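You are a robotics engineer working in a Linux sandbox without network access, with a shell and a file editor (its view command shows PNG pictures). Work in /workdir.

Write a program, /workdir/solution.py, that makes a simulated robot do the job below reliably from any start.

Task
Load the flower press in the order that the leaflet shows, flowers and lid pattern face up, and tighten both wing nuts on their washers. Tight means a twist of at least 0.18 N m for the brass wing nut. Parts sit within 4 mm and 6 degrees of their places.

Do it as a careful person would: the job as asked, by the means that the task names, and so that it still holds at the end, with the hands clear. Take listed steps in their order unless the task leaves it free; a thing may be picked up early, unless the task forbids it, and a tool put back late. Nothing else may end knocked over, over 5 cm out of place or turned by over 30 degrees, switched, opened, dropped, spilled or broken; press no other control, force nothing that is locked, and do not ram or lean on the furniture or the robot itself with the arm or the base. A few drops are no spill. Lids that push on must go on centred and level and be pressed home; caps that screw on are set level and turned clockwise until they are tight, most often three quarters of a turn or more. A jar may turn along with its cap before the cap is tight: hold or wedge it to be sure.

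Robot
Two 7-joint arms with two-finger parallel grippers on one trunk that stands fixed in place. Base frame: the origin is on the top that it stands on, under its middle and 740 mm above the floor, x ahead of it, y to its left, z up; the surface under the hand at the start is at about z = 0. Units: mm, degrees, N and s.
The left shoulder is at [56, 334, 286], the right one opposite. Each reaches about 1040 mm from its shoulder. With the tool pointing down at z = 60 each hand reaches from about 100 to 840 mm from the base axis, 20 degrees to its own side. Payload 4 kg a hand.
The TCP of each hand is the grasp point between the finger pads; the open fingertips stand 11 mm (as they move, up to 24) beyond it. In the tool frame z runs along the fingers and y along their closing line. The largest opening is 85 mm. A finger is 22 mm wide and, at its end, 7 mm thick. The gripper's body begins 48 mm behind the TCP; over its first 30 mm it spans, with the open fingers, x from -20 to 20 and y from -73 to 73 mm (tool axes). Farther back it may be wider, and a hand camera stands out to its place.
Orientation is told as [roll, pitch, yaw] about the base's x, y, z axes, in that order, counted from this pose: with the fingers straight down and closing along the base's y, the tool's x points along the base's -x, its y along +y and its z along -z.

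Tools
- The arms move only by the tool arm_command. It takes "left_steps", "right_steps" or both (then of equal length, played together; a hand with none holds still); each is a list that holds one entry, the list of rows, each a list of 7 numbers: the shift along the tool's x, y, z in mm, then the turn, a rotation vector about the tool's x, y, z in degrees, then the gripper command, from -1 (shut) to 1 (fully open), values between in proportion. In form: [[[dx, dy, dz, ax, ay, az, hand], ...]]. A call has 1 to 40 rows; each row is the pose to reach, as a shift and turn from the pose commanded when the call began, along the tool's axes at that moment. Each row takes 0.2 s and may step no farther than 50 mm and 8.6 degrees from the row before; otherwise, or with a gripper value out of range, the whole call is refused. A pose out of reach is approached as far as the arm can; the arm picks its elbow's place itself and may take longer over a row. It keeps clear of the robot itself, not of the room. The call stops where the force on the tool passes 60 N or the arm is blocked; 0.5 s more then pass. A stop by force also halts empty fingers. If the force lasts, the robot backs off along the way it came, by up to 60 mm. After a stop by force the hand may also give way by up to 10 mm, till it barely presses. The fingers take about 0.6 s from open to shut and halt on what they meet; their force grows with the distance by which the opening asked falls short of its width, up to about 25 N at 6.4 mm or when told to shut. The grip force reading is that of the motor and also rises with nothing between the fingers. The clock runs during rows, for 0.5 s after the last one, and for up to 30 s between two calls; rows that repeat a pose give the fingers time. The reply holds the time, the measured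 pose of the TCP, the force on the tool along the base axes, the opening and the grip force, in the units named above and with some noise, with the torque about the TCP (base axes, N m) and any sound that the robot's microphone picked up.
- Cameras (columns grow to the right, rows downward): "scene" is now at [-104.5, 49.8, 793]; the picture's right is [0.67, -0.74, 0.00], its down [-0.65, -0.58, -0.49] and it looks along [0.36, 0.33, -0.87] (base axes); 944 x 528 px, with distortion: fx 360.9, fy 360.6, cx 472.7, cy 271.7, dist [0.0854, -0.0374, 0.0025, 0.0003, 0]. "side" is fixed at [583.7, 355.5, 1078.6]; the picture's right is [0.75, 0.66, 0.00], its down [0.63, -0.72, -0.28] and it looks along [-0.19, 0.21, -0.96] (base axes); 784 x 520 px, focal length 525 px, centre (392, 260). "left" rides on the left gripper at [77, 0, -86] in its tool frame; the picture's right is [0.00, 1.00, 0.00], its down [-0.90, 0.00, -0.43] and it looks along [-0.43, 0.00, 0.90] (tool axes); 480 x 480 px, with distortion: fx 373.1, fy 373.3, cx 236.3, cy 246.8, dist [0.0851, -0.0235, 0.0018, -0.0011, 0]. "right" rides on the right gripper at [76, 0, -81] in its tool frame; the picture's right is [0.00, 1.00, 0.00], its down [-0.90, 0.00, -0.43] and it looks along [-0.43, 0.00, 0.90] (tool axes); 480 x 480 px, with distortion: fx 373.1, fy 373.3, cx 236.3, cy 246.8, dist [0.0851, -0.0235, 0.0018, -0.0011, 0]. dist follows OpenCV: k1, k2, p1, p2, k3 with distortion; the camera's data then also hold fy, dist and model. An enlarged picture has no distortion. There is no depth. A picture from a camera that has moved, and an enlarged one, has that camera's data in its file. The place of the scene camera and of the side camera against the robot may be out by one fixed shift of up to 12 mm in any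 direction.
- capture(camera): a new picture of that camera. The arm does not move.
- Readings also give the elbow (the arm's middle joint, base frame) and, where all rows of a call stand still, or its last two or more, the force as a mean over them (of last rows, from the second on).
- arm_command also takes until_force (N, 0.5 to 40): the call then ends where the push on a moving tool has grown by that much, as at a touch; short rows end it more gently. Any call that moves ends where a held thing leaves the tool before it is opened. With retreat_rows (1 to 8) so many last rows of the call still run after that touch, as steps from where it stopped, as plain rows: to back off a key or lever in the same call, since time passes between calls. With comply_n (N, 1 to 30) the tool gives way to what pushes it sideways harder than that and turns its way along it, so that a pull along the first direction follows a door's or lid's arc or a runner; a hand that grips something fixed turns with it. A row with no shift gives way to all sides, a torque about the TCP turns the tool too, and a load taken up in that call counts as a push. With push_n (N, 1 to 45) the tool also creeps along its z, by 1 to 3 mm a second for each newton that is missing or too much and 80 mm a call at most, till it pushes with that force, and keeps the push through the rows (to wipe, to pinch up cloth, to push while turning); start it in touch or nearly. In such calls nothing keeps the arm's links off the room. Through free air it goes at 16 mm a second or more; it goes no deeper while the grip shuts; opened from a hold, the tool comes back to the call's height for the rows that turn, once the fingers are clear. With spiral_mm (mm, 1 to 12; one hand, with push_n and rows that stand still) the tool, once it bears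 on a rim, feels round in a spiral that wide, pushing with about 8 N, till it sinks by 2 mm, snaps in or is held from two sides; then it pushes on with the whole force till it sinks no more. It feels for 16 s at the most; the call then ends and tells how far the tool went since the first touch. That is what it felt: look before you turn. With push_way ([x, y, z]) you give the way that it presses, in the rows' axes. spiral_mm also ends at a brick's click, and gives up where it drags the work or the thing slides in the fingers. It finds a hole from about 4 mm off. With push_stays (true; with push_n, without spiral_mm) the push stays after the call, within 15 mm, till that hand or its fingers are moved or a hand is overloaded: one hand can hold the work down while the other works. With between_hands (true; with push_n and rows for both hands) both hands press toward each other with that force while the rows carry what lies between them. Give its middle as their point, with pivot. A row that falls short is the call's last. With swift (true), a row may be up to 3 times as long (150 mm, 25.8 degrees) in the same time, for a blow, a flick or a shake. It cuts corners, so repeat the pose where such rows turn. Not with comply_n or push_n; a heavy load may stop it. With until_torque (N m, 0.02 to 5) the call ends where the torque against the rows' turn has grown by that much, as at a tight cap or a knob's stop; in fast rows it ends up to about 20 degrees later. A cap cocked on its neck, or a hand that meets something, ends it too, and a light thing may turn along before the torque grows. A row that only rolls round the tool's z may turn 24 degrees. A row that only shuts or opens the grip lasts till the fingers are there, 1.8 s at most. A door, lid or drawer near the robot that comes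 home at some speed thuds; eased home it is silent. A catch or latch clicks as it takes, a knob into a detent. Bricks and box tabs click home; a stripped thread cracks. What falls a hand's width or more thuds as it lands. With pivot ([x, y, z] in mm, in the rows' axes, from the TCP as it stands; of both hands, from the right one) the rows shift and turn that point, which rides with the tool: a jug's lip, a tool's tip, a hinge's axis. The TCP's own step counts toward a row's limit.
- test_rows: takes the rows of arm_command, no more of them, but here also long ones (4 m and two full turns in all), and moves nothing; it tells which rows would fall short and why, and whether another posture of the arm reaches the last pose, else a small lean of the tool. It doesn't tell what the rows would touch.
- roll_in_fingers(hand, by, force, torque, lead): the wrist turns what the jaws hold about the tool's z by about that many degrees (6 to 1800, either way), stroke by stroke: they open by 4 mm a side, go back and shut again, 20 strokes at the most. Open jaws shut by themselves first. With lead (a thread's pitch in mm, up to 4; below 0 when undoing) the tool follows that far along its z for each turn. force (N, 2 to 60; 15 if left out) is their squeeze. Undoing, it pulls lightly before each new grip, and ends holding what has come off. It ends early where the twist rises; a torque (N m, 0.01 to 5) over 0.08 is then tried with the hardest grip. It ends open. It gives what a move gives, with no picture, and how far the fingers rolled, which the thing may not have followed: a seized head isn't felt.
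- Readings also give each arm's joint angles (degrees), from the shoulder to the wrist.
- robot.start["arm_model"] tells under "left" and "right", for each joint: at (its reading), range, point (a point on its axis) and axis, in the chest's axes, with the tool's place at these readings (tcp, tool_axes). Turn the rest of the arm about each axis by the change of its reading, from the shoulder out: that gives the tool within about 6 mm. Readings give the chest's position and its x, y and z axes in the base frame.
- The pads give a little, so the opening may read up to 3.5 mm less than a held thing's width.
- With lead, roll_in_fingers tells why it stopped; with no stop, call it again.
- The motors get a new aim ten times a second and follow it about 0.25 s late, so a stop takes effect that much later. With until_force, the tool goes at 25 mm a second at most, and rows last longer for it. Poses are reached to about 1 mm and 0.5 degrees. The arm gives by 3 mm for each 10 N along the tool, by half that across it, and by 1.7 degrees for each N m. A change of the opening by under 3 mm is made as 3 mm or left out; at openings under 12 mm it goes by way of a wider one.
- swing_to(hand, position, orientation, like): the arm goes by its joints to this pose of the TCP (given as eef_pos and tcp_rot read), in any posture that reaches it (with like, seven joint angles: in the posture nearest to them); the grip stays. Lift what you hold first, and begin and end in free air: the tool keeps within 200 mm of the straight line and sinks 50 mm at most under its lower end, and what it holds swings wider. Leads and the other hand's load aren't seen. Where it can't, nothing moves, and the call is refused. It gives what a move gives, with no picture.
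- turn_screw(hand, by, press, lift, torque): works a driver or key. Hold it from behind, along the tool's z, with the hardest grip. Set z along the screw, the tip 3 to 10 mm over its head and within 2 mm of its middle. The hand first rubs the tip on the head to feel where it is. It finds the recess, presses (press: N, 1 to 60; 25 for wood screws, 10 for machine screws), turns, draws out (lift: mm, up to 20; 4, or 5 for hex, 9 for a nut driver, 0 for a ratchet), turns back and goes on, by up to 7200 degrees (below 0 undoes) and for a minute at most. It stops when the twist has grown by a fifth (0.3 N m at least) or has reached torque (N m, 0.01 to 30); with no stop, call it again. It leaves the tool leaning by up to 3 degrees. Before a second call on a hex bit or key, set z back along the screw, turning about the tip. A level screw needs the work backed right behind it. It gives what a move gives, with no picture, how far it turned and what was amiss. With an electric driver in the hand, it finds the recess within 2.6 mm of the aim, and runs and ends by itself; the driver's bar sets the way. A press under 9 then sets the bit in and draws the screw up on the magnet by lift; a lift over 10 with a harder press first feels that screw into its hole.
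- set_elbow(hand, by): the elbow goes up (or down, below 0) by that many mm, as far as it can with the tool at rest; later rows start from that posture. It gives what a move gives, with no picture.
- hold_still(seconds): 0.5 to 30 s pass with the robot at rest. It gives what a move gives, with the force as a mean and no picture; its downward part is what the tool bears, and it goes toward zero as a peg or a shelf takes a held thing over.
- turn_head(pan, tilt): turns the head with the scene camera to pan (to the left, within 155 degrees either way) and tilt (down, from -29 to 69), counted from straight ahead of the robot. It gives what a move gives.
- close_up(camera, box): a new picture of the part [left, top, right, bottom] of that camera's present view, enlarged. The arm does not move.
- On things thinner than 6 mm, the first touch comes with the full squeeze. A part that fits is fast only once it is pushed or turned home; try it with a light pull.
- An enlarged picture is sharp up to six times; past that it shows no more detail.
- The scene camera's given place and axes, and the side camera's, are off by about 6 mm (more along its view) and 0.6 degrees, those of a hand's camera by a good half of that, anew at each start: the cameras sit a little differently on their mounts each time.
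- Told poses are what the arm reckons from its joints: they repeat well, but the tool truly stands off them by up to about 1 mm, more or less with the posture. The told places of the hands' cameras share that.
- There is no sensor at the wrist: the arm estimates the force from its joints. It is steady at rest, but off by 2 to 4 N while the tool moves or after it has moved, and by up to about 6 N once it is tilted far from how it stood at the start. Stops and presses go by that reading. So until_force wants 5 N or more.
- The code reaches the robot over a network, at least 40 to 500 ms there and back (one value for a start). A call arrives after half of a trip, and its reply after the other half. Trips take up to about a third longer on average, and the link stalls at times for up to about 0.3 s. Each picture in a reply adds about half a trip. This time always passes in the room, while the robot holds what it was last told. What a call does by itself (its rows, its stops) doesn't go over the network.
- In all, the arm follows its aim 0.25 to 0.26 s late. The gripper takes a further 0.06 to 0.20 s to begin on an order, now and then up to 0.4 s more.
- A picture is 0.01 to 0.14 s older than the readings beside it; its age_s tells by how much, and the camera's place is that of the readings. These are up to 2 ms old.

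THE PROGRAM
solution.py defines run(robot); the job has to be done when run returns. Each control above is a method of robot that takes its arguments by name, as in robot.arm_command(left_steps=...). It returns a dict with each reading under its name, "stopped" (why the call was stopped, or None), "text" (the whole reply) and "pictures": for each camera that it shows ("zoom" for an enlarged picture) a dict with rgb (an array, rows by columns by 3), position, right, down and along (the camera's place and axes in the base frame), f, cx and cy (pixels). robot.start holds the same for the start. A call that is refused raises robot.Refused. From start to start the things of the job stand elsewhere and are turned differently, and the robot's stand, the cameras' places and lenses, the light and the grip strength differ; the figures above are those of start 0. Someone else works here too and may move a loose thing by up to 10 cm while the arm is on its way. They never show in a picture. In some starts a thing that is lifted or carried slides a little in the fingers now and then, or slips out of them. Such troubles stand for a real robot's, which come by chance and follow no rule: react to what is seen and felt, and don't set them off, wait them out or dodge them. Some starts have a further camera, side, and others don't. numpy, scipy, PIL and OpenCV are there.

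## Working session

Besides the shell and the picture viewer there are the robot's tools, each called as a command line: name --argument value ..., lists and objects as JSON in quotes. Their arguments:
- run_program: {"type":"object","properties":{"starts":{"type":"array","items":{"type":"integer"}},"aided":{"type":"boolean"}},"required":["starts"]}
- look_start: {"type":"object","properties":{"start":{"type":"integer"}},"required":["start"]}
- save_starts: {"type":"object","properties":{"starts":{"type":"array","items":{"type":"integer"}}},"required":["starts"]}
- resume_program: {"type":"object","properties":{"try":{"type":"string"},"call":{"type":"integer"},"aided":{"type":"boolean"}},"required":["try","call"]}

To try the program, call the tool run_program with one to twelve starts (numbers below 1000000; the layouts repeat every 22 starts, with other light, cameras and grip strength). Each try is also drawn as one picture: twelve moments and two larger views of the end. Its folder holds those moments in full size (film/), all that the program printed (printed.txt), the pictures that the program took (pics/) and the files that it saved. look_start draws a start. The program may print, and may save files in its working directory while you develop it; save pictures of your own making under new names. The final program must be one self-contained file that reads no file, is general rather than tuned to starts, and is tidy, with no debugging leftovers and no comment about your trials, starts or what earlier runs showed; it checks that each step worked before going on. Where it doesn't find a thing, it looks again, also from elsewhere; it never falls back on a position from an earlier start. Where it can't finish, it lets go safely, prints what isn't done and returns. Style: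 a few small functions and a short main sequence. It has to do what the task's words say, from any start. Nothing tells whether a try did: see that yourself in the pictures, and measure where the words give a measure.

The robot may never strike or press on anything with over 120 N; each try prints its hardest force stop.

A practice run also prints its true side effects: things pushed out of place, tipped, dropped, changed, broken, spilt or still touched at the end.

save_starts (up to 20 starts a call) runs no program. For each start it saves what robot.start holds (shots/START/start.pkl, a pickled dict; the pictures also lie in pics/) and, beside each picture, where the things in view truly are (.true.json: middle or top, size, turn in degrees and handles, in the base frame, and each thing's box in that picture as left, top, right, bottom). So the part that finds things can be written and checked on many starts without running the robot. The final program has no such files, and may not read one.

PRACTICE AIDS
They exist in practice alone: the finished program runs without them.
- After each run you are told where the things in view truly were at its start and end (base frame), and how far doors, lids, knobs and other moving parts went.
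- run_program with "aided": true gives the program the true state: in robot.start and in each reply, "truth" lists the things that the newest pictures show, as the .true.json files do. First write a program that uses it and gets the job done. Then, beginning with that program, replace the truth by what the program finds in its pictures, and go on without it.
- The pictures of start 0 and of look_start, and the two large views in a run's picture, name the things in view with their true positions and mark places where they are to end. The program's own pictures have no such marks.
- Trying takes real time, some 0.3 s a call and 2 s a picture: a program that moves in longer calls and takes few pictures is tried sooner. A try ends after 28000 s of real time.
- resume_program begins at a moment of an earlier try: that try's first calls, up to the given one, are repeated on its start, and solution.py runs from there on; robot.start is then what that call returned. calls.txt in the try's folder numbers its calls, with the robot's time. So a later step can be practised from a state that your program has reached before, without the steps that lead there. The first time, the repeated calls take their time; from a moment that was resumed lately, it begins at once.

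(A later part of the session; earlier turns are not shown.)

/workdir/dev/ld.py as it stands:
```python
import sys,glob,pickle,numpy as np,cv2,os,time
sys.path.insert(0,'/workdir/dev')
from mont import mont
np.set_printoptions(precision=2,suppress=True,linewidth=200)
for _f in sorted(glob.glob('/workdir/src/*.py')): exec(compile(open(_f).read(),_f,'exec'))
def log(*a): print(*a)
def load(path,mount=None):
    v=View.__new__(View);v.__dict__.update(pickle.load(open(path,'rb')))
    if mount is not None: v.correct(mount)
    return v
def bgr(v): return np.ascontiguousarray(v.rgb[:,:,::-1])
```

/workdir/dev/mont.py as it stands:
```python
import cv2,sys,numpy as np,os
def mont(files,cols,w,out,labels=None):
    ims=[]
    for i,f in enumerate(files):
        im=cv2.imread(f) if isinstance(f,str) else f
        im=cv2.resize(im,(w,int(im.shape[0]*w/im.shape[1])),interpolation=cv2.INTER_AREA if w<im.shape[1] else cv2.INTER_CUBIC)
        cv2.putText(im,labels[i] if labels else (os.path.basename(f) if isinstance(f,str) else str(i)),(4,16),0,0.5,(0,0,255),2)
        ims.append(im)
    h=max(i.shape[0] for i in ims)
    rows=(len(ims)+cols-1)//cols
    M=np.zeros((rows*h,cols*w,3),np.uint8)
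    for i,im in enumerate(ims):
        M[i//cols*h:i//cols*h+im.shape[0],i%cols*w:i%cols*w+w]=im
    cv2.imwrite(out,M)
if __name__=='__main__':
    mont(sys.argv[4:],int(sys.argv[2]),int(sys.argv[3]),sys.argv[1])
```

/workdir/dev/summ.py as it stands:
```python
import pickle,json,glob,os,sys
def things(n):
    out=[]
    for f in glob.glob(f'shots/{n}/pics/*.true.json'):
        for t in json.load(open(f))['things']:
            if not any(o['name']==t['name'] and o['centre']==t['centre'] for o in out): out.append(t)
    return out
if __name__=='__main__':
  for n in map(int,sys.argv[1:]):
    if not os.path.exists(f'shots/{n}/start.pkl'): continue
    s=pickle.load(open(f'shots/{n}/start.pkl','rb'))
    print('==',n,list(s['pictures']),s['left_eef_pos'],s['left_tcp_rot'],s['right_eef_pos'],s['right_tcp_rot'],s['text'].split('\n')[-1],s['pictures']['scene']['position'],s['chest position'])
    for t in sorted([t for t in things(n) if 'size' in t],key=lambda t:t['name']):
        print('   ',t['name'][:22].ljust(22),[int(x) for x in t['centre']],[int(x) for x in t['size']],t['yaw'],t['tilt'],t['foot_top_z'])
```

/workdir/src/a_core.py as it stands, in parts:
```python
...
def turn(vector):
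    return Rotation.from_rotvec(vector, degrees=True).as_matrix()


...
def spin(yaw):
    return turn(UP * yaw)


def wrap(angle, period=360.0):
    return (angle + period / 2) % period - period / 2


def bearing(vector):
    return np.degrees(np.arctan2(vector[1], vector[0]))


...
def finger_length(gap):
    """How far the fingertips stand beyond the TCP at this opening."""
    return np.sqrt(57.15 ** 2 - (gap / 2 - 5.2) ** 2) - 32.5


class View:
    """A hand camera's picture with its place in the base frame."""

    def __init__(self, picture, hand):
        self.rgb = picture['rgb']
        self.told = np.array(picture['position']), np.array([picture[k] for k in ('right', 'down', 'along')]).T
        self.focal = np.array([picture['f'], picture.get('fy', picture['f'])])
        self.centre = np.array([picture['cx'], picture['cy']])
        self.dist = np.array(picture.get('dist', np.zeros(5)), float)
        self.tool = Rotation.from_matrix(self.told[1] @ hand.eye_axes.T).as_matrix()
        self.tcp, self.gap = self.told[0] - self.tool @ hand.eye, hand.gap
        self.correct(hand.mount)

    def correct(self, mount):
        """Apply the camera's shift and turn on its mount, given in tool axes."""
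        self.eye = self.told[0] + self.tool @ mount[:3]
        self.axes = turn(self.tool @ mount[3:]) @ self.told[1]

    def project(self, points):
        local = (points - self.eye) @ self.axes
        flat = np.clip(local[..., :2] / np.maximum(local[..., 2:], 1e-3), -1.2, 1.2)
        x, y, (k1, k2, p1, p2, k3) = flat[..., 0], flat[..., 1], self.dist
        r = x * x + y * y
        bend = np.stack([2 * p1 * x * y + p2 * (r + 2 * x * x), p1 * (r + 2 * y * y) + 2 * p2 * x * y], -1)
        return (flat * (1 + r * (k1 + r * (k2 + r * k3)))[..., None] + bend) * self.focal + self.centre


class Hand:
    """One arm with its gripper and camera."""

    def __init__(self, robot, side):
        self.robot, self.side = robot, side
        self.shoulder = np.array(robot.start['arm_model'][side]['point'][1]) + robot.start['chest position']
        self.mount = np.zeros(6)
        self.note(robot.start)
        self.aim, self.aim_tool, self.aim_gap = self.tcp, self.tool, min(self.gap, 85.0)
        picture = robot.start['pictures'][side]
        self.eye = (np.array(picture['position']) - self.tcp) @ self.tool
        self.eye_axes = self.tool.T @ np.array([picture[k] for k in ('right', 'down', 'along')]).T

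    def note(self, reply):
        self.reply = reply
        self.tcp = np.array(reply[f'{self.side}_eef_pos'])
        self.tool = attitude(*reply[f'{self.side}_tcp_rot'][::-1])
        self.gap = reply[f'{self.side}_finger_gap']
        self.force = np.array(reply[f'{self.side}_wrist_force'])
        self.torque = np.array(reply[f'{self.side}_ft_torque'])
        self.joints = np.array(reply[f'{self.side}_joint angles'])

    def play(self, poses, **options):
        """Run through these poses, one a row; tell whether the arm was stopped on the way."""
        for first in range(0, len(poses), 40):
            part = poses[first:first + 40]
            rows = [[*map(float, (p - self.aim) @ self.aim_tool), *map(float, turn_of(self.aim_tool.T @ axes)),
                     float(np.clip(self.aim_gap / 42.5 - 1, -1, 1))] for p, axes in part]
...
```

View /workdir/view/a.png

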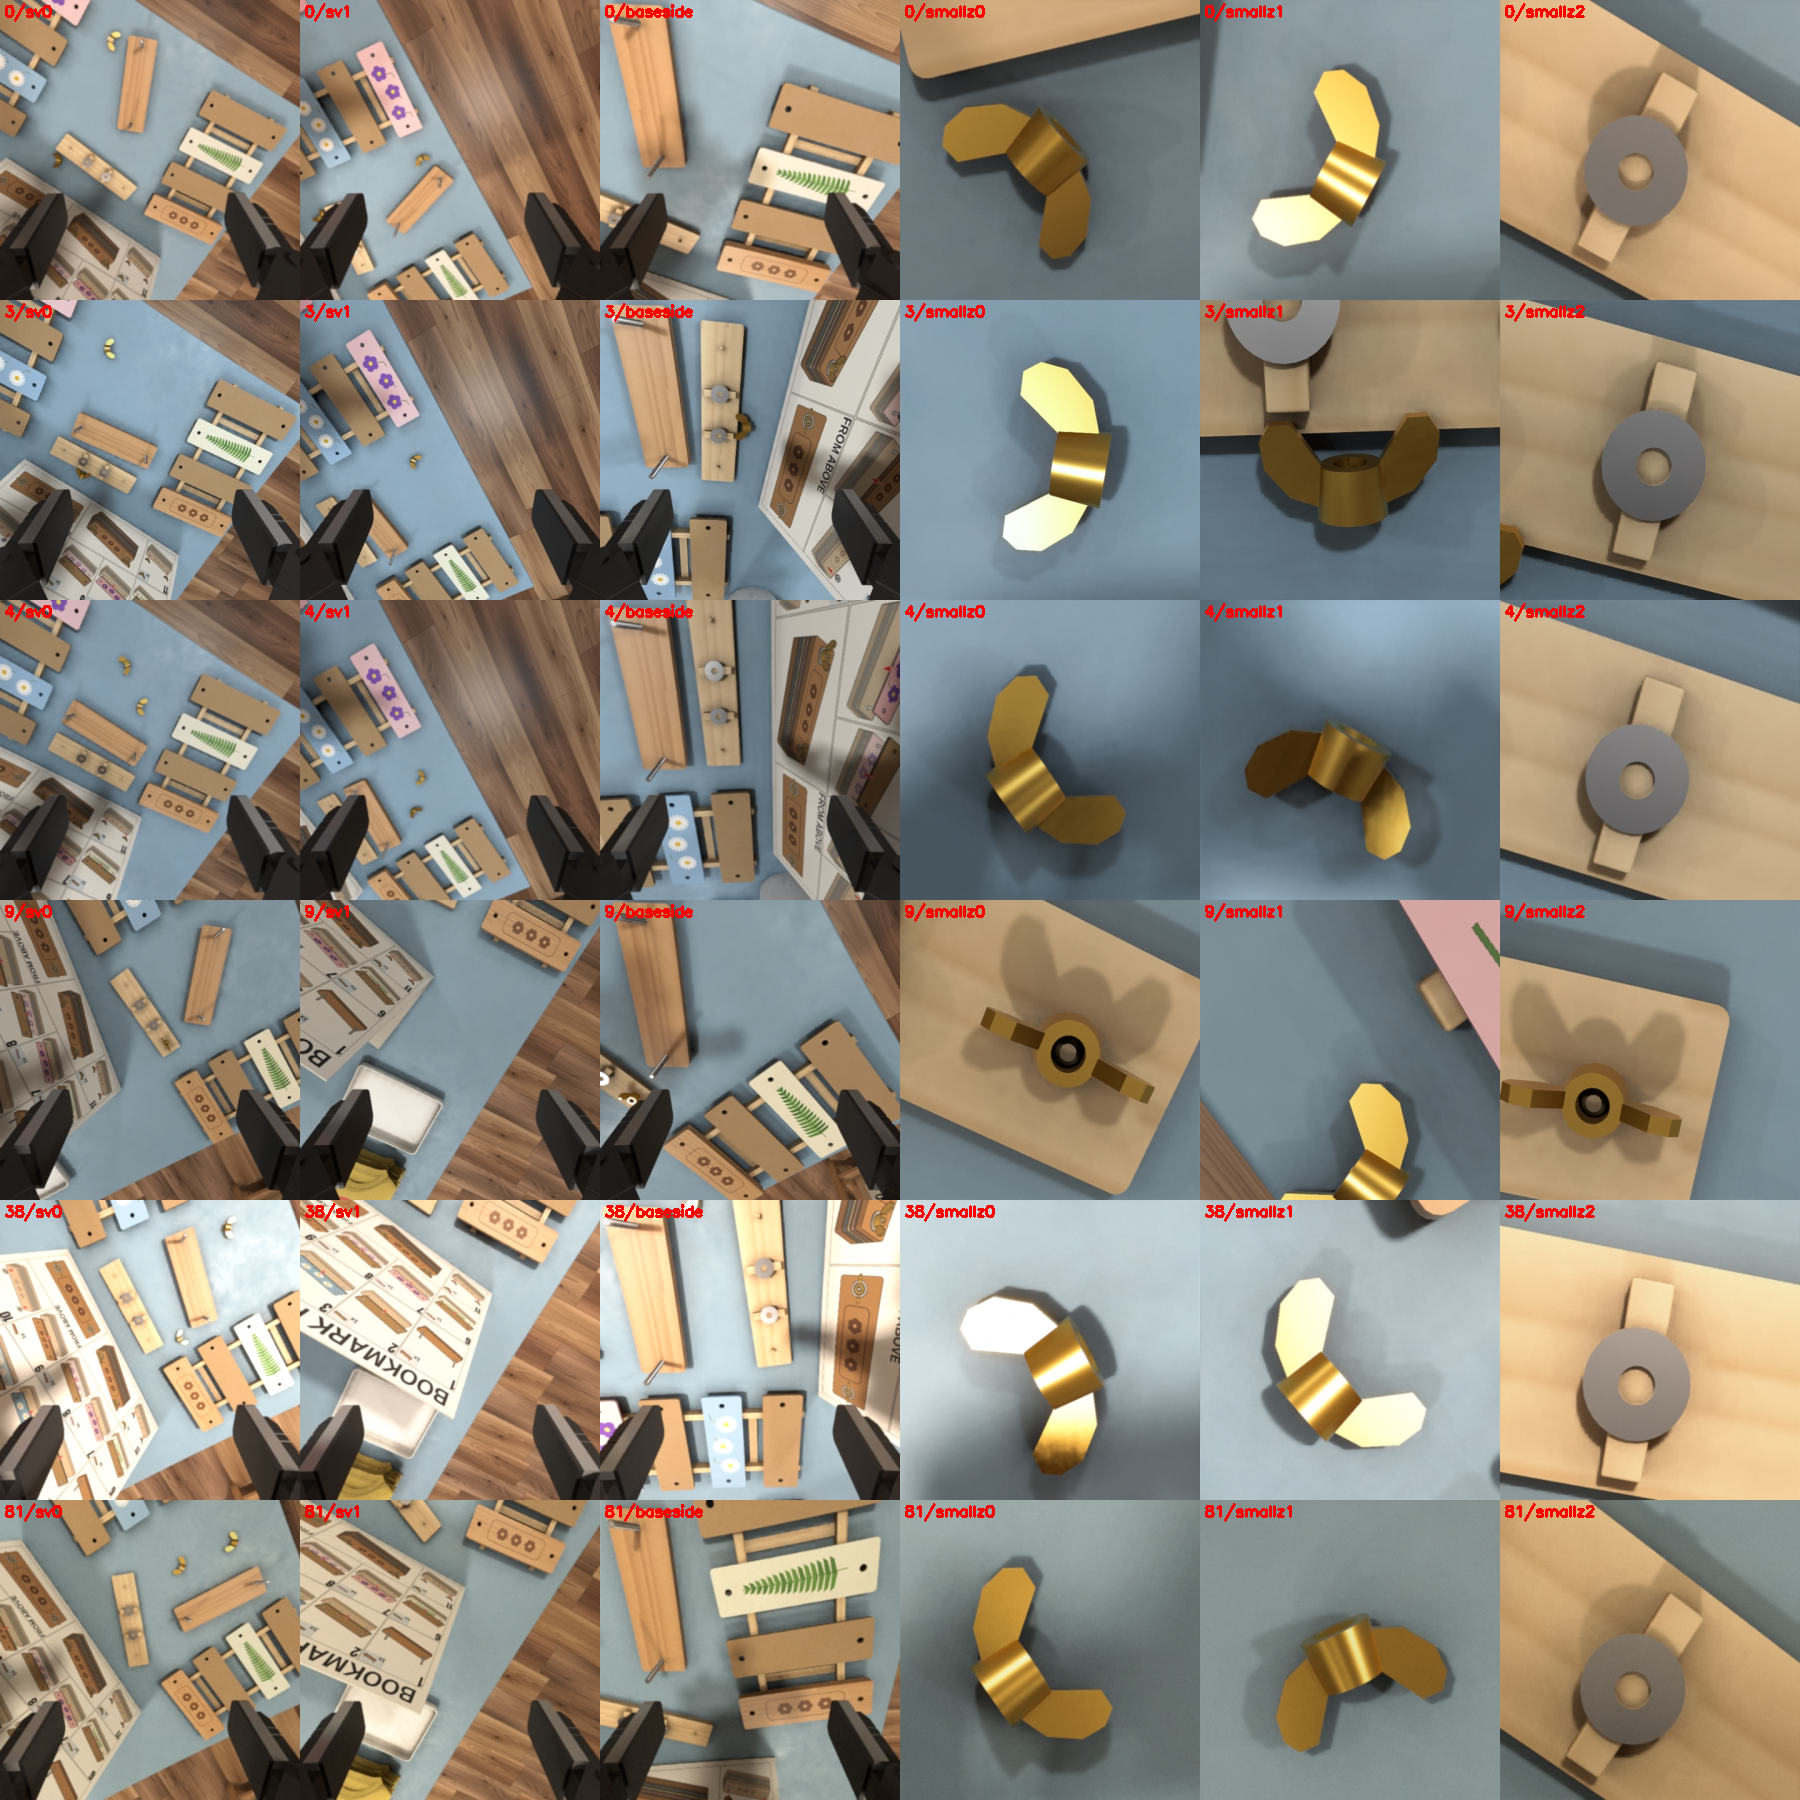

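```bash
cd /workdir; python3 - <<'E'
s=open('src/a_core.py').read()
s=s.replace('''self.focal + self.centre

''','''self.focal + self.centre

    def pixels(self, places, image=None):
        flat = places.reshape(-1, 2).astype(np.float32)
        padded = np.pad(flat, ((0, -len(flat) % 1024), (0, 0))).reshape(-1, 1024, 2)
        values = cv2.remap(self.colour if image is None else image, padded, None, cv2.INTER_LINEAR)
        return values.reshape(padded.size // 2, -1)[:len(flat)].reshape(*places.shape[:-1], -1)

    def sees(self, places):
        return self.pixels(places, self.clear)[..., 0] > 250

    def hide(self, corners):
        """Leave out the part of the picture that this convex body covers."""
        hull = cv2.convexHull(self.project(corners).astype(np.int32))
        cv2.fillConvexPoly(self.clear, hull, 0)

    def prepare(self):
        self.colour = self.rgb.astype(np.float32)
        self.clear = np.pad(np.full(np.subtract(self.rgb.shape[:2], 4), 255, np.uint8), 2)
        for solid in gripper_solids(self.gap, 1.5):
            self.hide(self.tcp + solid @ self.tool.T)

    def plan(self, centre, half, grain=1.0, yaw=0.0):
        """A level patch as seen from above: its points, their colours and which of them show."""
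        x, y = np.meshgrid(*(np.arange(-h, h + grain / 2, grain) for h in half))
        points = centre + np.stack([x, y, 0 * x], -1) @ spin(yaw).T
        places = self.project(points)
        return points, self.pixels(places), self.sees(places)

''',1)
s=s.replace("        self.correct(hand.mount)\n","        self.correct(hand.mount)\n        self.prepare()\n")
s=s.replace('''class View:''','''def block(xs, ys, zs):
    return np.array([[x, y, z] for x in xs for y in ys for z in zs], float)


def gripper_solids(gap, spare=0.0):
    """The fingers, their links and the palm as convex bodies in the tool frame."""
    tip, inner = finger_length(gap), gap / 2
    finger = np.vstack([block([-11 - spare, 11 + spare], [inner - spare, inner + 7 + spare], [tip + spare]),
                        block([-11 - spare, 11 + spare], [inner - spare, inner + 13 + spare], [tip - 38])])
    links = np.vstack([block([-19, 19], [inner + 4, inner + 33], [tip - 42]), block([-19, 19], [8, 62], [-75])])
    return [finger, finger * [1, -1, 1], links, links * [1, -1, 1], block([-20, 20], [-45, 45], [-48, -75])]


class View:''',1)
open('src/a_core.py','w').write(s)
E
cat > src/b_fit.py <<'E'


def ring(radius, centre=(0, 0, 0), count=24):
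    angle = np.linspace(0, 2 * np.pi, count, endpoint=False)
    return np.stack([np.cos(angle), np.sin(angle), 0 * angle], -1) * radius + centre


def rounded(length, width, radius=4.0):
    """The outline of a board's top face."""
    arc = ring(radius, count=12)
    signs = [(1, 1), (-1, 1), (-1, -1), (1, -1)]
    return np.vstack([arc[np.arange(3 * k, 3 * k + 4) % 12] + [x * (length / 2 - radius), y * (width / 2 - radius), 0]
                      for k, (x, y) in enumerate(signs)])


class Shape:
    """What draws a thing's edges in a picture: closed lines, and the outlines of convex solids."""

    def __init__(self, lines=(), solids=(), pitch=1.0):
        self.lines, self.solids, self.pitch = list(lines), list(solids), pitch

    def edges(self, view, place, axes):
        """Points on the edges in the thing's own frame, and the edges' normals in the picture."""
        drawn = [view.project(place + solid @ axes.T).astype(np.float32) for solid in self.solids]
        orders = [cv2.convexHull(flat, returnPoints=False)[:, 0] for flat in drawn]
        points, normals = [], []
        for k, loop in enumerate([solid[order] for solid, order in zip(self.solids, orders)] + self.lines):
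            loop = np.vstack([loop, loop[:1]])
            way = np.append(0, np.cumsum(np.linalg.norm(np.diff(loop, axis=0), axis=1)))
            marks = np.arange(self.pitch / 2, way[-1] - 0.05, self.pitch)
            here, ahead = (np.stack([np.interp(marks + d, way, c) for c in loop.T], -1) for d in (0, 0.05))
            flat = view.project(place + here @ axes.T)
            along = view.project(place + ahead @ axes.T) - flat
            keep = np.linalg.norm(along, axis=1) > 0.3 * np.median(np.linalg.norm(along, axis=1))
            for j, order in enumerate(orders):
                if j != k < len(orders):
                    keep &= [cv2.pointPolygonTest(drawn[j][order], tuple(p), False) < 0 for p in flat]
            points.append(here[keep])
            normals.append(along[keep, ::-1] * [1, -1] / np.linalg.norm(along[keep], axis=1)[:, None])
        return np.vstack(points), np.vstack(normals)


class Pose:
    """Where a thing is, and the share of its edges in view that the picture bears out."""

    def __init__(self, place, axes, support=0.0, seen=0.0):
        self.place, self.axes, self.support, self.seen = np.array(place, float), axes, support, seen

    @property
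    def yaw(self):
        return bearing(self.axes[:, 0])

    def at(self, points):
        return self.place + np.asarray(points, float) @ self.axes.T


def nearest_edges(view, flat, normals, reach):
    """How far along each normal the best colour edge lies (pixels), and how strong it is."""
    steps = np.arange(-np.ceil(reach) - 3, np.ceil(reach) + 3.1, 0.5)
    lines = flat[:, None] + normals[:, None] * steps[:, None]
    beside = normals[:, None, ::-1] * [1, -1]
    colours = sum(view.pixels(lines + beside * k) for k in (-1, 0, 1)) / 3
    slope = np.linalg.norm(ndimage.gaussian_filter1d(colours, 1.6, axis=1, order=1), axis=2) * 2
    peaks = (slope >= np.roll(slope, 1, 1)) & (slope >= np.roll(slope, -1, 1)) & (np.abs(steps) <= reach)
    best = np.clip(np.argmax(peaks * np.sqrt(slope) * (1 - 0.5 * (steps / (reach + 1)) ** 2), axis=1), 1, len(steps) - 2)
    low, top, high = (slope[np.arange(len(flat)), best + k] for k in (-1, 0, 1))
    shift = steps[best] + 0.25 * np.clip((high - low) / np.maximum(2 * top - low - high, 1e-6), -1, 1)
    return shift, top * peaks.any(1), view.sees(lines[:, [3, len(steps) // 2, -4]]).all(1)


def refine(views, shape, pose, freedom, reach=4.0, tolerance=0.35):
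    """Fit a pose to the pictures' edges; freedom is the spread of its three shifts and three turns in its own axes."""
    freedom = np.array(freedom, float)
    free = np.flatnonzero(freedom)

    def moved(values):
        change = np.zeros(6)
        change[free] = values * freedom[free]
        return Pose(pose.at(change[:3]), pose.axes @ turn(change[3:]))

    def misfit(values):
        now = moved(values)
        return np.concatenate([((view.project(now.at(points)) - goal) * normals).sum(1)
                               for view, points, goal, normals in matches] + [values])

    values = np.zeros(len(free))
    for span in (reach, reach, reach / 2, reach / 4, 0, 0):
        now, matches, hits, total = moved(values), [], [], 0
        for view in views:
            scale = view.focal[0] / np.linalg.norm(now.place - view.eye)
            points, normals = shape.edges(view, now.place, now.axes)
            flat = view.project(now.at(points))
            shift, strength, shows = nearest_edges(view, flat, normals, max(span * scale, 2 * tolerance * scale, 2.0))
            good, unit = shows & (strength > 2.5), max(max(tolerance, span / 3) * scale, 0.7)
            matches.append((view, points[good], (flat + normals * shift[:, None])[good], normals[good] / unit))
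            hits.append((good & (np.abs(shift) < unit))[shows])
            total += len(points)
        if len(free):
            values = optimize.least_squares(misfit, values, loss='cauchy', f_scale=0.6, max_nfev=8).x
    hits, result = np.concatenate(hits), moved(values)
    result.support, result.seen = hits.sum() / max(len(hits), 8), len(hits) / total
    return result
E
cat > src/c_boards.py <<'E'


LENGTH, WIDTH, HOLE, RACK, BASE, BOLT_TOP = 176.0, 54.0, 73.0, 12.0, 12.0, 65.0
THICKNESS = {'card': 4.5, 'daisy': 3.0, 'fern': 3.0, 'viola': 3.0, 'lid': 10.0}
LEAFLET_ORDER = ['card', 'daisy', 'card', 'fern', 'card', 'viola', 'card', 'lid']
BOARD = Shape([rounded(LENGTH, WIDTH)], pitch=2.0)
LAYER = Shape([rounded(LENGTH, WIDTH), ring(4, (HOLE, 0, 0)), ring(4, (-HOLE, 0, 0))], pitch=1.0)
FLAT = (8, 8, 0, 0, 0, 5)


def find_rectangles(view, height, length=LENGTH, width=WIDTH, grain=2.0):
    """Level rectangles of this size in the picture, the best first."""
    ray = view.axes @ [0, -0.1, 1]
    centre = view.eye + ray * (height - view.eye[2]) / ray[2]
    half = min(0.95 * (view.eye[2] - height), 440)
    _, colours, shows = view.plan(centre, (half, half), grain / 2)
    size = (len(shows) // 2, len(shows) // 2)
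    colours = cv2.resize(np.sqrt(colours), size, interpolation=cv2.INTER_AREA)
    shows = cv2.erode(cv2.resize(shows.astype(np.float32), size), np.ones((3, 3)))
    slopes = [cv2.Sobel(colours, cv2.CV_32F, *order) / 8 for order in ((1, 0), (0, 1))]
    long, short = round(length / grain / 2), round(width / grain / 2)
    best, best_yaw = np.zeros(size, np.float32), np.zeros(size, np.float32)
    for yaw in np.arange(0, 180, 2.5):
        cos, sin = np.float32(np.cos(np.radians(yaw))), np.float32(np.sin(np.radians(yaw)))
        along, across = (np.linalg.norm(slopes[0] * a + slopes[1] * b, axis=2) for a, b in ((cos, sin), (-sin, cos)))
        twist = cv2.getRotationMatrix2D((size[0] / 2, size[0] / 2), yaw, 1)
        sides = []
        for edge, window, offset, axis in ((across - 2 * along, (2 * long - 4, 1), short, 0),
                                           (along - 2 * across, (1, 2 * short - 4), long, 1)):
            edge = cv2.warpAffine(np.clip(edge / 0.25, 0, 1) * shows, twist, size)
            edge = cv2.blur(edge, window, borderType=cv2.BORDER_CONSTANT)
            sides += [np.roll(edge, offset, axis), np.roll(edge, -offset, axis)]
        score = np.sqrt(sides[0] * sides[1] + 1e-6) * (0.2 + 0.4 * (sides[2] + sides[3]))
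        score = cv2.warpAffine(score, twist, size, flags=cv2.WARP_INVERSE_MAP | cv2.INTER_LINEAR)
        best_yaw[score > best] = yaw
        best = np.maximum(best, score)
    peaks = np.argwhere((best == ndimage.maximum_filter(best, int(40 / grain))) & (best > 0.25))
    peaks = sorted(peaks, key=lambda peak: -best[tuple(peak)])[:14]
    return [Pose(centre + [(col + 0.25) * grain - half, (row + 0.25) * grain - half, 0],
                 spin(best_yaw[row, col]), best[row, col]) for row, col in peaks]


def features(view,pose):
    points, colours, shows = view.plan(pose.place, (86, 24), 1.0, pose.yaw)
    x, y = np.moveaxis(((points - pose.place) @ pose.axes)[..., :2], -1, 0)
    logs = np.log(colours + 8)
    ground = np.median(logs[shows & ((np.abs(y) > 21) | (np.abs(x) > 80))], axis=0)
    middle = logs[shows & (np.abs(x) < 50) & (np.abs(y) < 12)] - ground
    light = logs.mean(2)
    def dip(cx,r0,r1,r2,r3):
        r=np.hypot(x-cx,y);a=shows&(r>=r0)&(r<r1);b=shows&(r>r2)&(r<r3)
        return np.median(light[b])-np.median(light[a]) if a.any() and b.any() else np.nan
    return dict(blue=ground[2]-ground[0],rg=ground[0]-ground[1],green=np.percentile(middle[:,1]-(middle[:,0]+middle[:,2])/2,80),purple=np.percentile(middle[:,2]-middle[:,1],80),
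      bright=np.percentile(middle[:,0],80),lid=np.nanmedian([dip(c,4,8,12,15) for c in (-27,0,27)]),h1=dip(HOLE,0,2.5,6,10),h2=dip(-HOLE,0,2.5,6,10))
E
cat >> dev/ld.py <<'E'
_load=load
def load(path,mount=None):
    v=_load(path,mount);v.prepare();return v
def draw(v,shape,pose,im=None,col=(0,255,0),up=1):
    if im is None:
        im=bgr(v);im[v.clear==0]=im[v.clear==0]//2+np.array([0,0,60],np.uint8)
        im=cv2.resize(im,None,fx=up,fy=up,interpolation=cv2.INTER_CUBIC)
    if pose is not None:
        pts,_=shape.edges(v,pose.place,pose.axes)
        for u in ((v.project(pose.at(pts))+.5)*up-.5).round().astype(int):
            if 0<=u[0]<im.shape[1] and 0<=u[1]<im.shape[0]: im[u[1],u[0]]=col
    return im
E
cat > dev/t1.py <<'E'
exec(open('dev/ld.py').read())
from summ import things
for n in (0,3,4,9,38,81):
    T=[t for t in things(n) if 'size' in t and t['size'][0]==176]
    for k in range(3):
        v=load(f'runs/009_start{n}/sv{k}.pkl');t0=time.time()
        R=find_rectangles(v,15)
        for r in R:
            f=refine([v],BOARD,r,FLAT,4,1.5)
            t=min(T,key=lambda t:np.linalg.norm((t['centre']-f.place)[:2]));d=(f.place-t['centre'])[:2]
            if k==0 or np.linalg.norm(d)>12: print(n,k,t['name'][:9] if np.linalg.norm(d)<12 else 'XXXXXXXXX',d.round(0),f'{wrap(f.yaw-t["yaw"],180):.0f} sc {r.support:.2f} sup {f.support:.2f} seen {f.seen:.2f}',' '.join(f'{a} {b:.2f}' for a,b in features(v,f).items()))
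    print(time.time()-t0)
E
python3 dev/t1.py 2>&1 | grep -v Warn | tail -70
```

```text
38 0 XXXXXXXXX [-100. -156.] 3 sc 0.56 sup 0.50 seen 1.00 blue -0.15 rg 0.05 green 0.02 purple -0.25 bright -0.19 lid 0.08 h1 -0.08 h2 -0.00
38 0 XXXXXXXXX [-129.    2.] 9 sc 0.52 sup 0.79 seen 1.00 blue -0.17 rg 0.05 green 0.07 purple -0.04 bright 0.19 lid 0.11 h1 0.03 h2 -0.02
38 0 XXXXXXXXX [-127.   58.] 8 sc 0.45 sup 0.66 seen 1.00 blue -0.10 rg -0.01 green 0.05 purple -0.12 bright 0.31 lid 0.01 h1 -0.00 h2 -0.08
38 0 XXXXXXXXX [ 4. 31.] 1 sc 0.45 sup 0.69 seen 1.00 blue -0.33 rg 0.11 green 0.03 purple -0.05 bright 0.00 lid -0.00 h1 -0.00 h2 0.02
38 0 XXXXXXXXX [ -8. -35.] 0 sc 0.44 sup 0.73 seen 1.00 blue -0.34 rg 0.11 green 0.03 purple -0.04 bright 0.00 lid -0.01 h1 0.02 h2 0.00
38 0 XXXXXXXXX [-123. -156.] 2 sc 0.44 sup 0.62 seen 1.00 blue -0.11 rg 0.03 green 0.02 purple 0.06 bright 0.02 lid -0.00 h1 0.31 h2 0.33
38 0 XXXXXXXXX [-130.  -38.] 14 sc 0.44 sup 0.48 seen 1.00 blue -0.05 rg -0.04 green 0.05 purple -0.15 bright 0.28 lid 0.02 h1 0.01 h2 0.02
38 0 XXXXXXXXX [ -3. -54.] 1 sc 0.38 sup 0.47 seen 0.86 blue -0.49 rg 0.17 green 0.01 purple -0.02 bright 0.00 lid -0.02 h1 -0.31 h2 -0.00
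38 0 corrugate [-2. -6.] 0 sc 0.38 sup 0.99 seen 0.68 blue -0.56 rg 0.24 green 0.01 purple -0.01 bright 0.00 lid -0.00 h1 1.21 h2 nan
38 0 XXXXXXXXX [  1. -58.] 0 sc 0.37 sup 0.48 seen 0.87 blue -0.00 rg -0.00 green 0.24 purple 0.00 bright 0.00 lid 0.00 h1 0.07 h2 0.00
38 0 XXXXXXXXX [-144.  130.] -7 sc 0.36 sup 0.62 seen 1.00 blue -0.03 rg 0.00 green 0.03 purple -0.11 bright -0.07 lid -0.01 h1 0.00 h2 0.00
38 1 XXXXXXXXX [-461. -232.] -2 sc 0.55 sup 0.69 seen 1.00 blue -0.63 rg 0.33 green 0.01 purple -0.01 bright 0.11 lid -0.03 h1 0.00 h2 -0.06
38 1 XXXXXXXXX [-357.   22.] -6 sc 0.54 sup 0.65 seen 1.00 blue -0.08 rg 0.01 green -0.00 purple 0.01 bright -0.00 lid 0.12 h1 -0.11 h2 -0.10
38 1 XXXXXXXXX [-350.   90.] -7 sc 0.49 sup 0.58 seen 1.00 blue -0.07 rg 0.00 green -0.00 purple 0.01 bright -0.00 lid -0.17 h1 0.50 h2 0.85
38 1 XXXXXXXXX [-342.  185.] -7 sc 0.49 sup 0.50 seen 0.89 blue -0.09 rg 0.02 green -0.00 purple 0.02 bright 0.00 lid 0.37 h1 -0.00 h2 -0.21
38 1 XXXXXXXXX [-346.  146.] -7 sc 0.48 sup 0.49 seen 1.00 blue -0.09 rg 0.02 green 0.00 purple 0.02 bright 0.00 lid -0.48 h1 -0.81 h2 0.65
38 1 XXXXXXXXX [-128.  143.] -9 sc 0.48 sup 0.53 seen 1.00 blue -0.10 rg 0.02 green 0.01 purple -0.04 bright -0.05 lid -0.00 h1 -0.00 h2 -0.00
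38 1 XXXXXXXXX [-355.   49.] -6 sc 0.47 sup 0.67 seen 1.00 blue -0.08 rg 0.01 green -0.00 purple 0.01 bright -0.00 lid 0.24 h1 0.41 h2 1.09
38 1 XXXXXXXXX [-178. -231.] -2 sc 0.46 sup 0.66 seen 0.97 blue -0.63 rg 0.34 green 0.01 purple 0.02 bright 0.02 lid 0.01 h1 0.01 h2 0.03
38 1 XXXXXXXXX [-513. -232.] -1 sc 0.42 sup 0.62 seen 0.87 blue -0.53 rg 0.28 green -0.00 purple -0.00 bright -0.06 lid 0.02 h1 0.00 h2 -0.03
38 1 XXXXXXXXX [ -0. -55.] 1 sc 0.42 sup 0.51 seen 0.96 blue -0.40 rg 0.15 green 0.01 purple -0.01 bright 0.01 lid 0.01 h1 0.34 h2 0.01
38 1 XXXXXXXXX [ -99. -231.] 0 sc 0.41 sup 0.83 seen 0.69 blue -0.64 rg 0.29 green 0.00 purple 0.01 bright 0.05 lid 0.01 h1 0.01 h2 nan
38 1 XXXXXXXXX [ -99. -231.] 0 sc 0.41 sup 0.83 seen 0.69 blue -0.64 rg 0.29 green 0.00 purple 0.01 bright 0.05 lid 0.01 h1 0.01 h2 nan
38 1 XXXXXXXXX [ -79. -170.] 89 sc 0.40 sup 0.64 seen 0.96 blue -0.62 rg 0.30 green 0.02 purple -0.01 bright 0.14 lid -0.01 h1 0.03 h2 0.05
38 2 XXXXXXXXX [-121.   19.] 8 sc 0.55 sup 0.56 seen 1.00 blue -0.30 rg 0.15 green 0.07 purple -0.09 bright 0.13 lid 0.07 h1 -0.03 h2 0.00
38 2 XXXXXXXXX [-123.   55.] 9 sc 0.49 sup 0.57 seen 1.00 blue -0.08 rg -0.00 green 0.04 purple -0.19 bright 0.37 lid 0.01 h1 0.00 h2 0.01
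38 2 XXXXXXXXX [-124.  -45.] 9 sc 0.43 sup 0.46 seen 1.00 blue -0.01 rg -0.06 green 0.01 purple -0.16 bright 0.42 lid 0.01 h1 0.26 h2 -0.00
38 2 XXXXXXXXX [ -6. -45.] 1 sc 0.42 sup 0.69 seen 1.00 blue -0.56 rg 0.24 green 0.01 purple -0.02 bright 0.01 lid -0.01 h1 0.02 h2 -0.16
38 2 XXXXXXXXX [ 8. 33.] 1 sc 0.41 sup 0.72 seen 1.00 blue -0.53 rg 0.22 green 0.00 purple 0.02 bright 0.00 lid -0.01 h1 -0.00 h2 0.03
38 2 XXXXXXXXX [ 7. 49.] 0 sc 0.40 sup 0.61 seen 1.00 blue -0.55 rg 0.23 green 0.01 purple 0.02 bright 0.02 lid 0.00 h1 -0.00 h2 0.01
38 2 XXXXXXXXX [ -8. -46.] 0 sc 0.38 sup 0.69 seen 1.00 blue -0.58 rg 0.23 green -0.00 purple -0.01 bright 0.00 lid 0.01 h1 0.00 h2 -0.02
38 2 XXXXXXXXX [-77. -55.] 5 sc 0.36 sup 0.32 seen 1.00 blue 0.10 rg -0.08 green 0.01 purple 0.00 bright 0.09 lid -0.00 h1 0.00 h2 0.05
38 2 XXXXXXXXX [-32.  63.] -89 sc 0.35 sup 0.62 seen 1.00 blue -0.21 rg 0.00 green -0.06 purple 0.09 bright 0.41 lid 0.03 h1 -0.10 h2 -0.06
1.6393232345581055
81 0 wooden pr [-6. -5.] -0 sc 0.88 sup 0.88 seen 0.96 blue -0.70 rg 0.28 green 0.00 purple -0.01 bright 0.00 lid 0.52 h1 0.98 h2 0.60
81 0 cream fer [-6. -2.] -0 sc 0.85 sup 1.00 seen 0.97 blue -0.22 rg 0.05 green 0.25 purple -0.10 bright -0.18 lid 0.16 h1 1.02 h2 0.84
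81 0 flower pr [-6. -3.] -0 sc 0.85 sup 0.99 seen 1.00 blue -0.60 rg 0.25 green 0.00 purple 0.00 bright 0.01 lid -0.01 h1 0.42 h2 0.21
81 0 XXXXXXXXX [-148.  -91.] -2 sc 0.54 sup 0.54 seen 0.91 blue -0.22 rg 0.08 green 0.03 purple -0.28 bright -0.29 lid 0.09 h1 -0.00 h2 0.09
81 0 XXXXXXXXX [-175.   57.] 72 sc 0.54 sup 0.85 seen 1.00 blue -0.23 rg 0.06 green 0.02 purple -0.06 bright 0.43 lid 0.04 h1 0.02 h2 -0.02
81 0 XXXXXXXXX [-11.  41.] -0 sc 0.53 sup 0.70 seen 1.00 blue -0.22 rg 0.05 green 0.19 purple -0.00 bright 0.01 lid 0.26 h1 0.00 h2 0.14
81 0 XXXXXXXXX [-175.  197.] -6 sc 0.51 sup 0.75 seen 1.00 blue -0.24 rg 0.09 green 0.02 purple -0.10 bright -0.27 lid 0.03 h1 -0.01 h2 -0.01
81 0 XXXXXXXXX [ -1. -46.] -0 sc 0.36 sup 0.78 seen 0.82 blue -0.22 rg 0.05 green 0.23 purple 0.00 bright 0.01 lid 0.11 h1 0.13 h2 -0.00
81 0 corrugate [-5. -3.] -0 sc 0.34 sup 0.99 seen 0.62 blue -0.62 rg 0.24 green 0.01 purple -0.01 bright 0.01 lid 0.01 h1 1.11 h2 nan
81 0 XXXXXXXXX [-77.   1.] -0 sc 0.33 sup 0.56 seen 1.00 blue -0.56 rg 0.23 green 0.01 purple 0.31 bright -0.00 lid 0.07 h1 -0.01 h2 0.03
81 0 XXXXXXXXX [-216.  201.] -18 sc 0.32 sup 0.50 seen 0.83 blue -0.24 rg 0.09 green 0.01 purple 0.00 bright -0.04 lid 0.06 h1 -0.01 h2 0.20
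81 0 XXXXXXXXX [   2. -170.] -22 sc 0.32 sup 0.61 seen 1.00 blue -0.20 rg -0.00 green -0.02 purple 0.19 bright 0.43 lid 0.02 h1 0.00 h2 -0.02
81 0 XXXXXXXXX [-49. 174.] -27 sc 0.30 sup 0.60 seen 1.00 blue -0.09 rg -0.05 green -0.02 purple -0.08 bright 0.45 lid 0.02 h1 0.10 h2 0.00
81 0 XXXXXXXXX [ -62. -204.] -7 sc 0.27 sup 0.54 seen 0.73 blue -0.61 rg 0.30 green 0.01 purple -0.00 bright 0.08 lid -0.01 h1 0.00 h2 nan
81 1 XXXXXXXXX [-383.  114.] -6 sc 0.56 sup 0.83 seen 0.92 blue -0.24 rg 0.08 green 0.00 purple 0.01 bright -0.00 lid -0.03 h1 0.37 h2 0.11
81 1 XXXXXXXXX [-382.   58.] -7 sc 0.51 sup 0.76 seen 0.95 blue -0.24 rg 0.08 green 0.01 purple 0.01 bright -0.00 lid -0.00 h1 -0.22 h2 0.00
81 1 XXXXXXXXX [ -1. -34.] -0 sc 0.49 sup 0.73 seen 1.00 blue -0.60 rg 0.26 green 0.02 purple -0.03 bright 0.01 lid 0.12 h1 -0.02 h2 0.01
81 1 XXXXXXXXX [-217.  112.] -6 sc 0.47 sup 0.54 seen 1.00 blue -0.22 rg 0.08 green 0.01 purple -0.01 bright 0.12 lid -0.03 h1 -0.00 h2 0.01
81 1 XXXXXXXXX [-382.   86.] -6 sc 0.45 sup 0.76 seen 0.92 blue -0.24 rg 0.08 green 0.00 purple 0.01 bright -0.00 lid 0.06 h1 0.29 h2 0.00
81 1 XXXXXXXXX [-162.  223.] -10 sc 0.43 sup 0.47 seen 1.00 blue -0.27 rg 0.10 green 0.02 purple 0.01 bright 0.09 lid -0.03 h1 0.00 h2 -0.01
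81 1 XXXXXXXXX [-159.  122.] -7 sc 0.42 sup 0.45 seen 1.00 blue -0.25 rg 0.09 green 0.01 purple 0.00 bright 0.05 lid -0.05 h1 0.00 h2 -0.06
81 1 XXXXXXXXX [-384.  180.] -6 sc 0.41 sup 0.83 seen 0.87 blue -0.24 rg 0.08 green 0.01 purple 0.01 bright -0.01 lid -0.37 h1 1.08 h2 0.70
81 1 XXXXXXXXX [-173. -207.] -8 sc 0.41 sup 0.69 seen 1.00 blue -0.68 rg 0.34 green 0.01 purple 0.03 bright 0.01 lid 0.02 h1 0.02 h2 0.02
81 1 XXXXXXXXX [-383.  139.] -6 sc 0.41 sup 0.79 seen 0.92 blue -0.24 rg 0.08 green 0.01 purple 0.01 bright -0.00 lid 0.36 h1 0.53 h2 1.17
81 1 XXXXXXXXX [-505. -208.] -6 sc 0.40 sup 0.65 seen 0.84 blue -0.58 rg 0.28 green 0.00 purple 0.00 bright -0.07 lid 0.03 h1 0.01 h2 0.07
81 1 XXXXXXXXX [-213. -232.] -1 sc 0.38 sup 0.52 seen 0.98 blue -0.27 rg 0.11 green 0.02 purple 0.00 bright 0.16 lid -0.01 h1 -0.00 h2 0.00
81 1 XXXXXXXXX [-445. -208.] -3 sc 0.37 sup 0.38 seen 1.00 blue -0.66 rg 0.31 green 0.01 purple -0.01 bright 0.07 lid -0.03 h1 -0.00 h2 -0.04
81 2 XXXXXXXXX [-173.   59.] 72 sc 0.54 sup 0.87 seen 1.00 blue -0.26 rg 0.11 green 0.06 purple -0.13 bright 0.41 lid 0.05 h1 0.01 h2 -0.03
81 2 XXXXXXXXX [-150.  -97.] -0 sc 0.44 sup 0.87 seen 0.81 blue -0.23 rg 0.07 green 0.02 purple -0.27 bright -0.31 lid -0.00 h1 0.05 h2 nan
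81 2 XXXXXXXXX [-4. 39.] -0 sc 0.33 sup 0.68 seen 1.00 blue -0.62 rg 0.23 green 0.01 purple 0.00 bright 0.02 lid 0.00 h1 -0.02 h2 0.01
81 2 XXXXXXXXX [-43.  65.] 90 sc 0.33 sup 0.51 seen 1.00 blue -0.19 rg -0.06 green -0.08 purple 0.06 bright 0.41 lid -0.00 h1 -0.08 h2 -0.06
81 2 XXXXXXXXX [-74.  -0.] -0 sc 0.31 sup 0.55 seen 1.00 blue -0.64 rg 0.25 green -0.01 purple 0.38 bright 0.00 lid -0.01 h1 -0.01 h2 0.04
81 2 XXXXXXXXX [-46. 179.] -28 sc 0.30 sup 0.60 seen 1.00 blue -0.07 rg -0.06 green -0.01 purple -0.16 bright 0.46 lid 0.04 h1 -0.41 h2 0.00
81 2 XXXXXXXXX [ -3. -30.] 3 sc 0.29 sup 0.49 seen 1.00 blue -0.30 rg 0.01 green -0.07 purple 0.26 bright 0.33 lid 0.01 h1 0.01 h2 0.23
81 2 XXXXXXXXX [ -3. -55.] -0 sc 0.29 sup 0.59 seen 1.00 blue -0.62 rg 0.23 green 0.00 purple 0.00 bright 0.02 lid 0.00 h1 -0.00 h2 -0.01
1.5724143981933594
```

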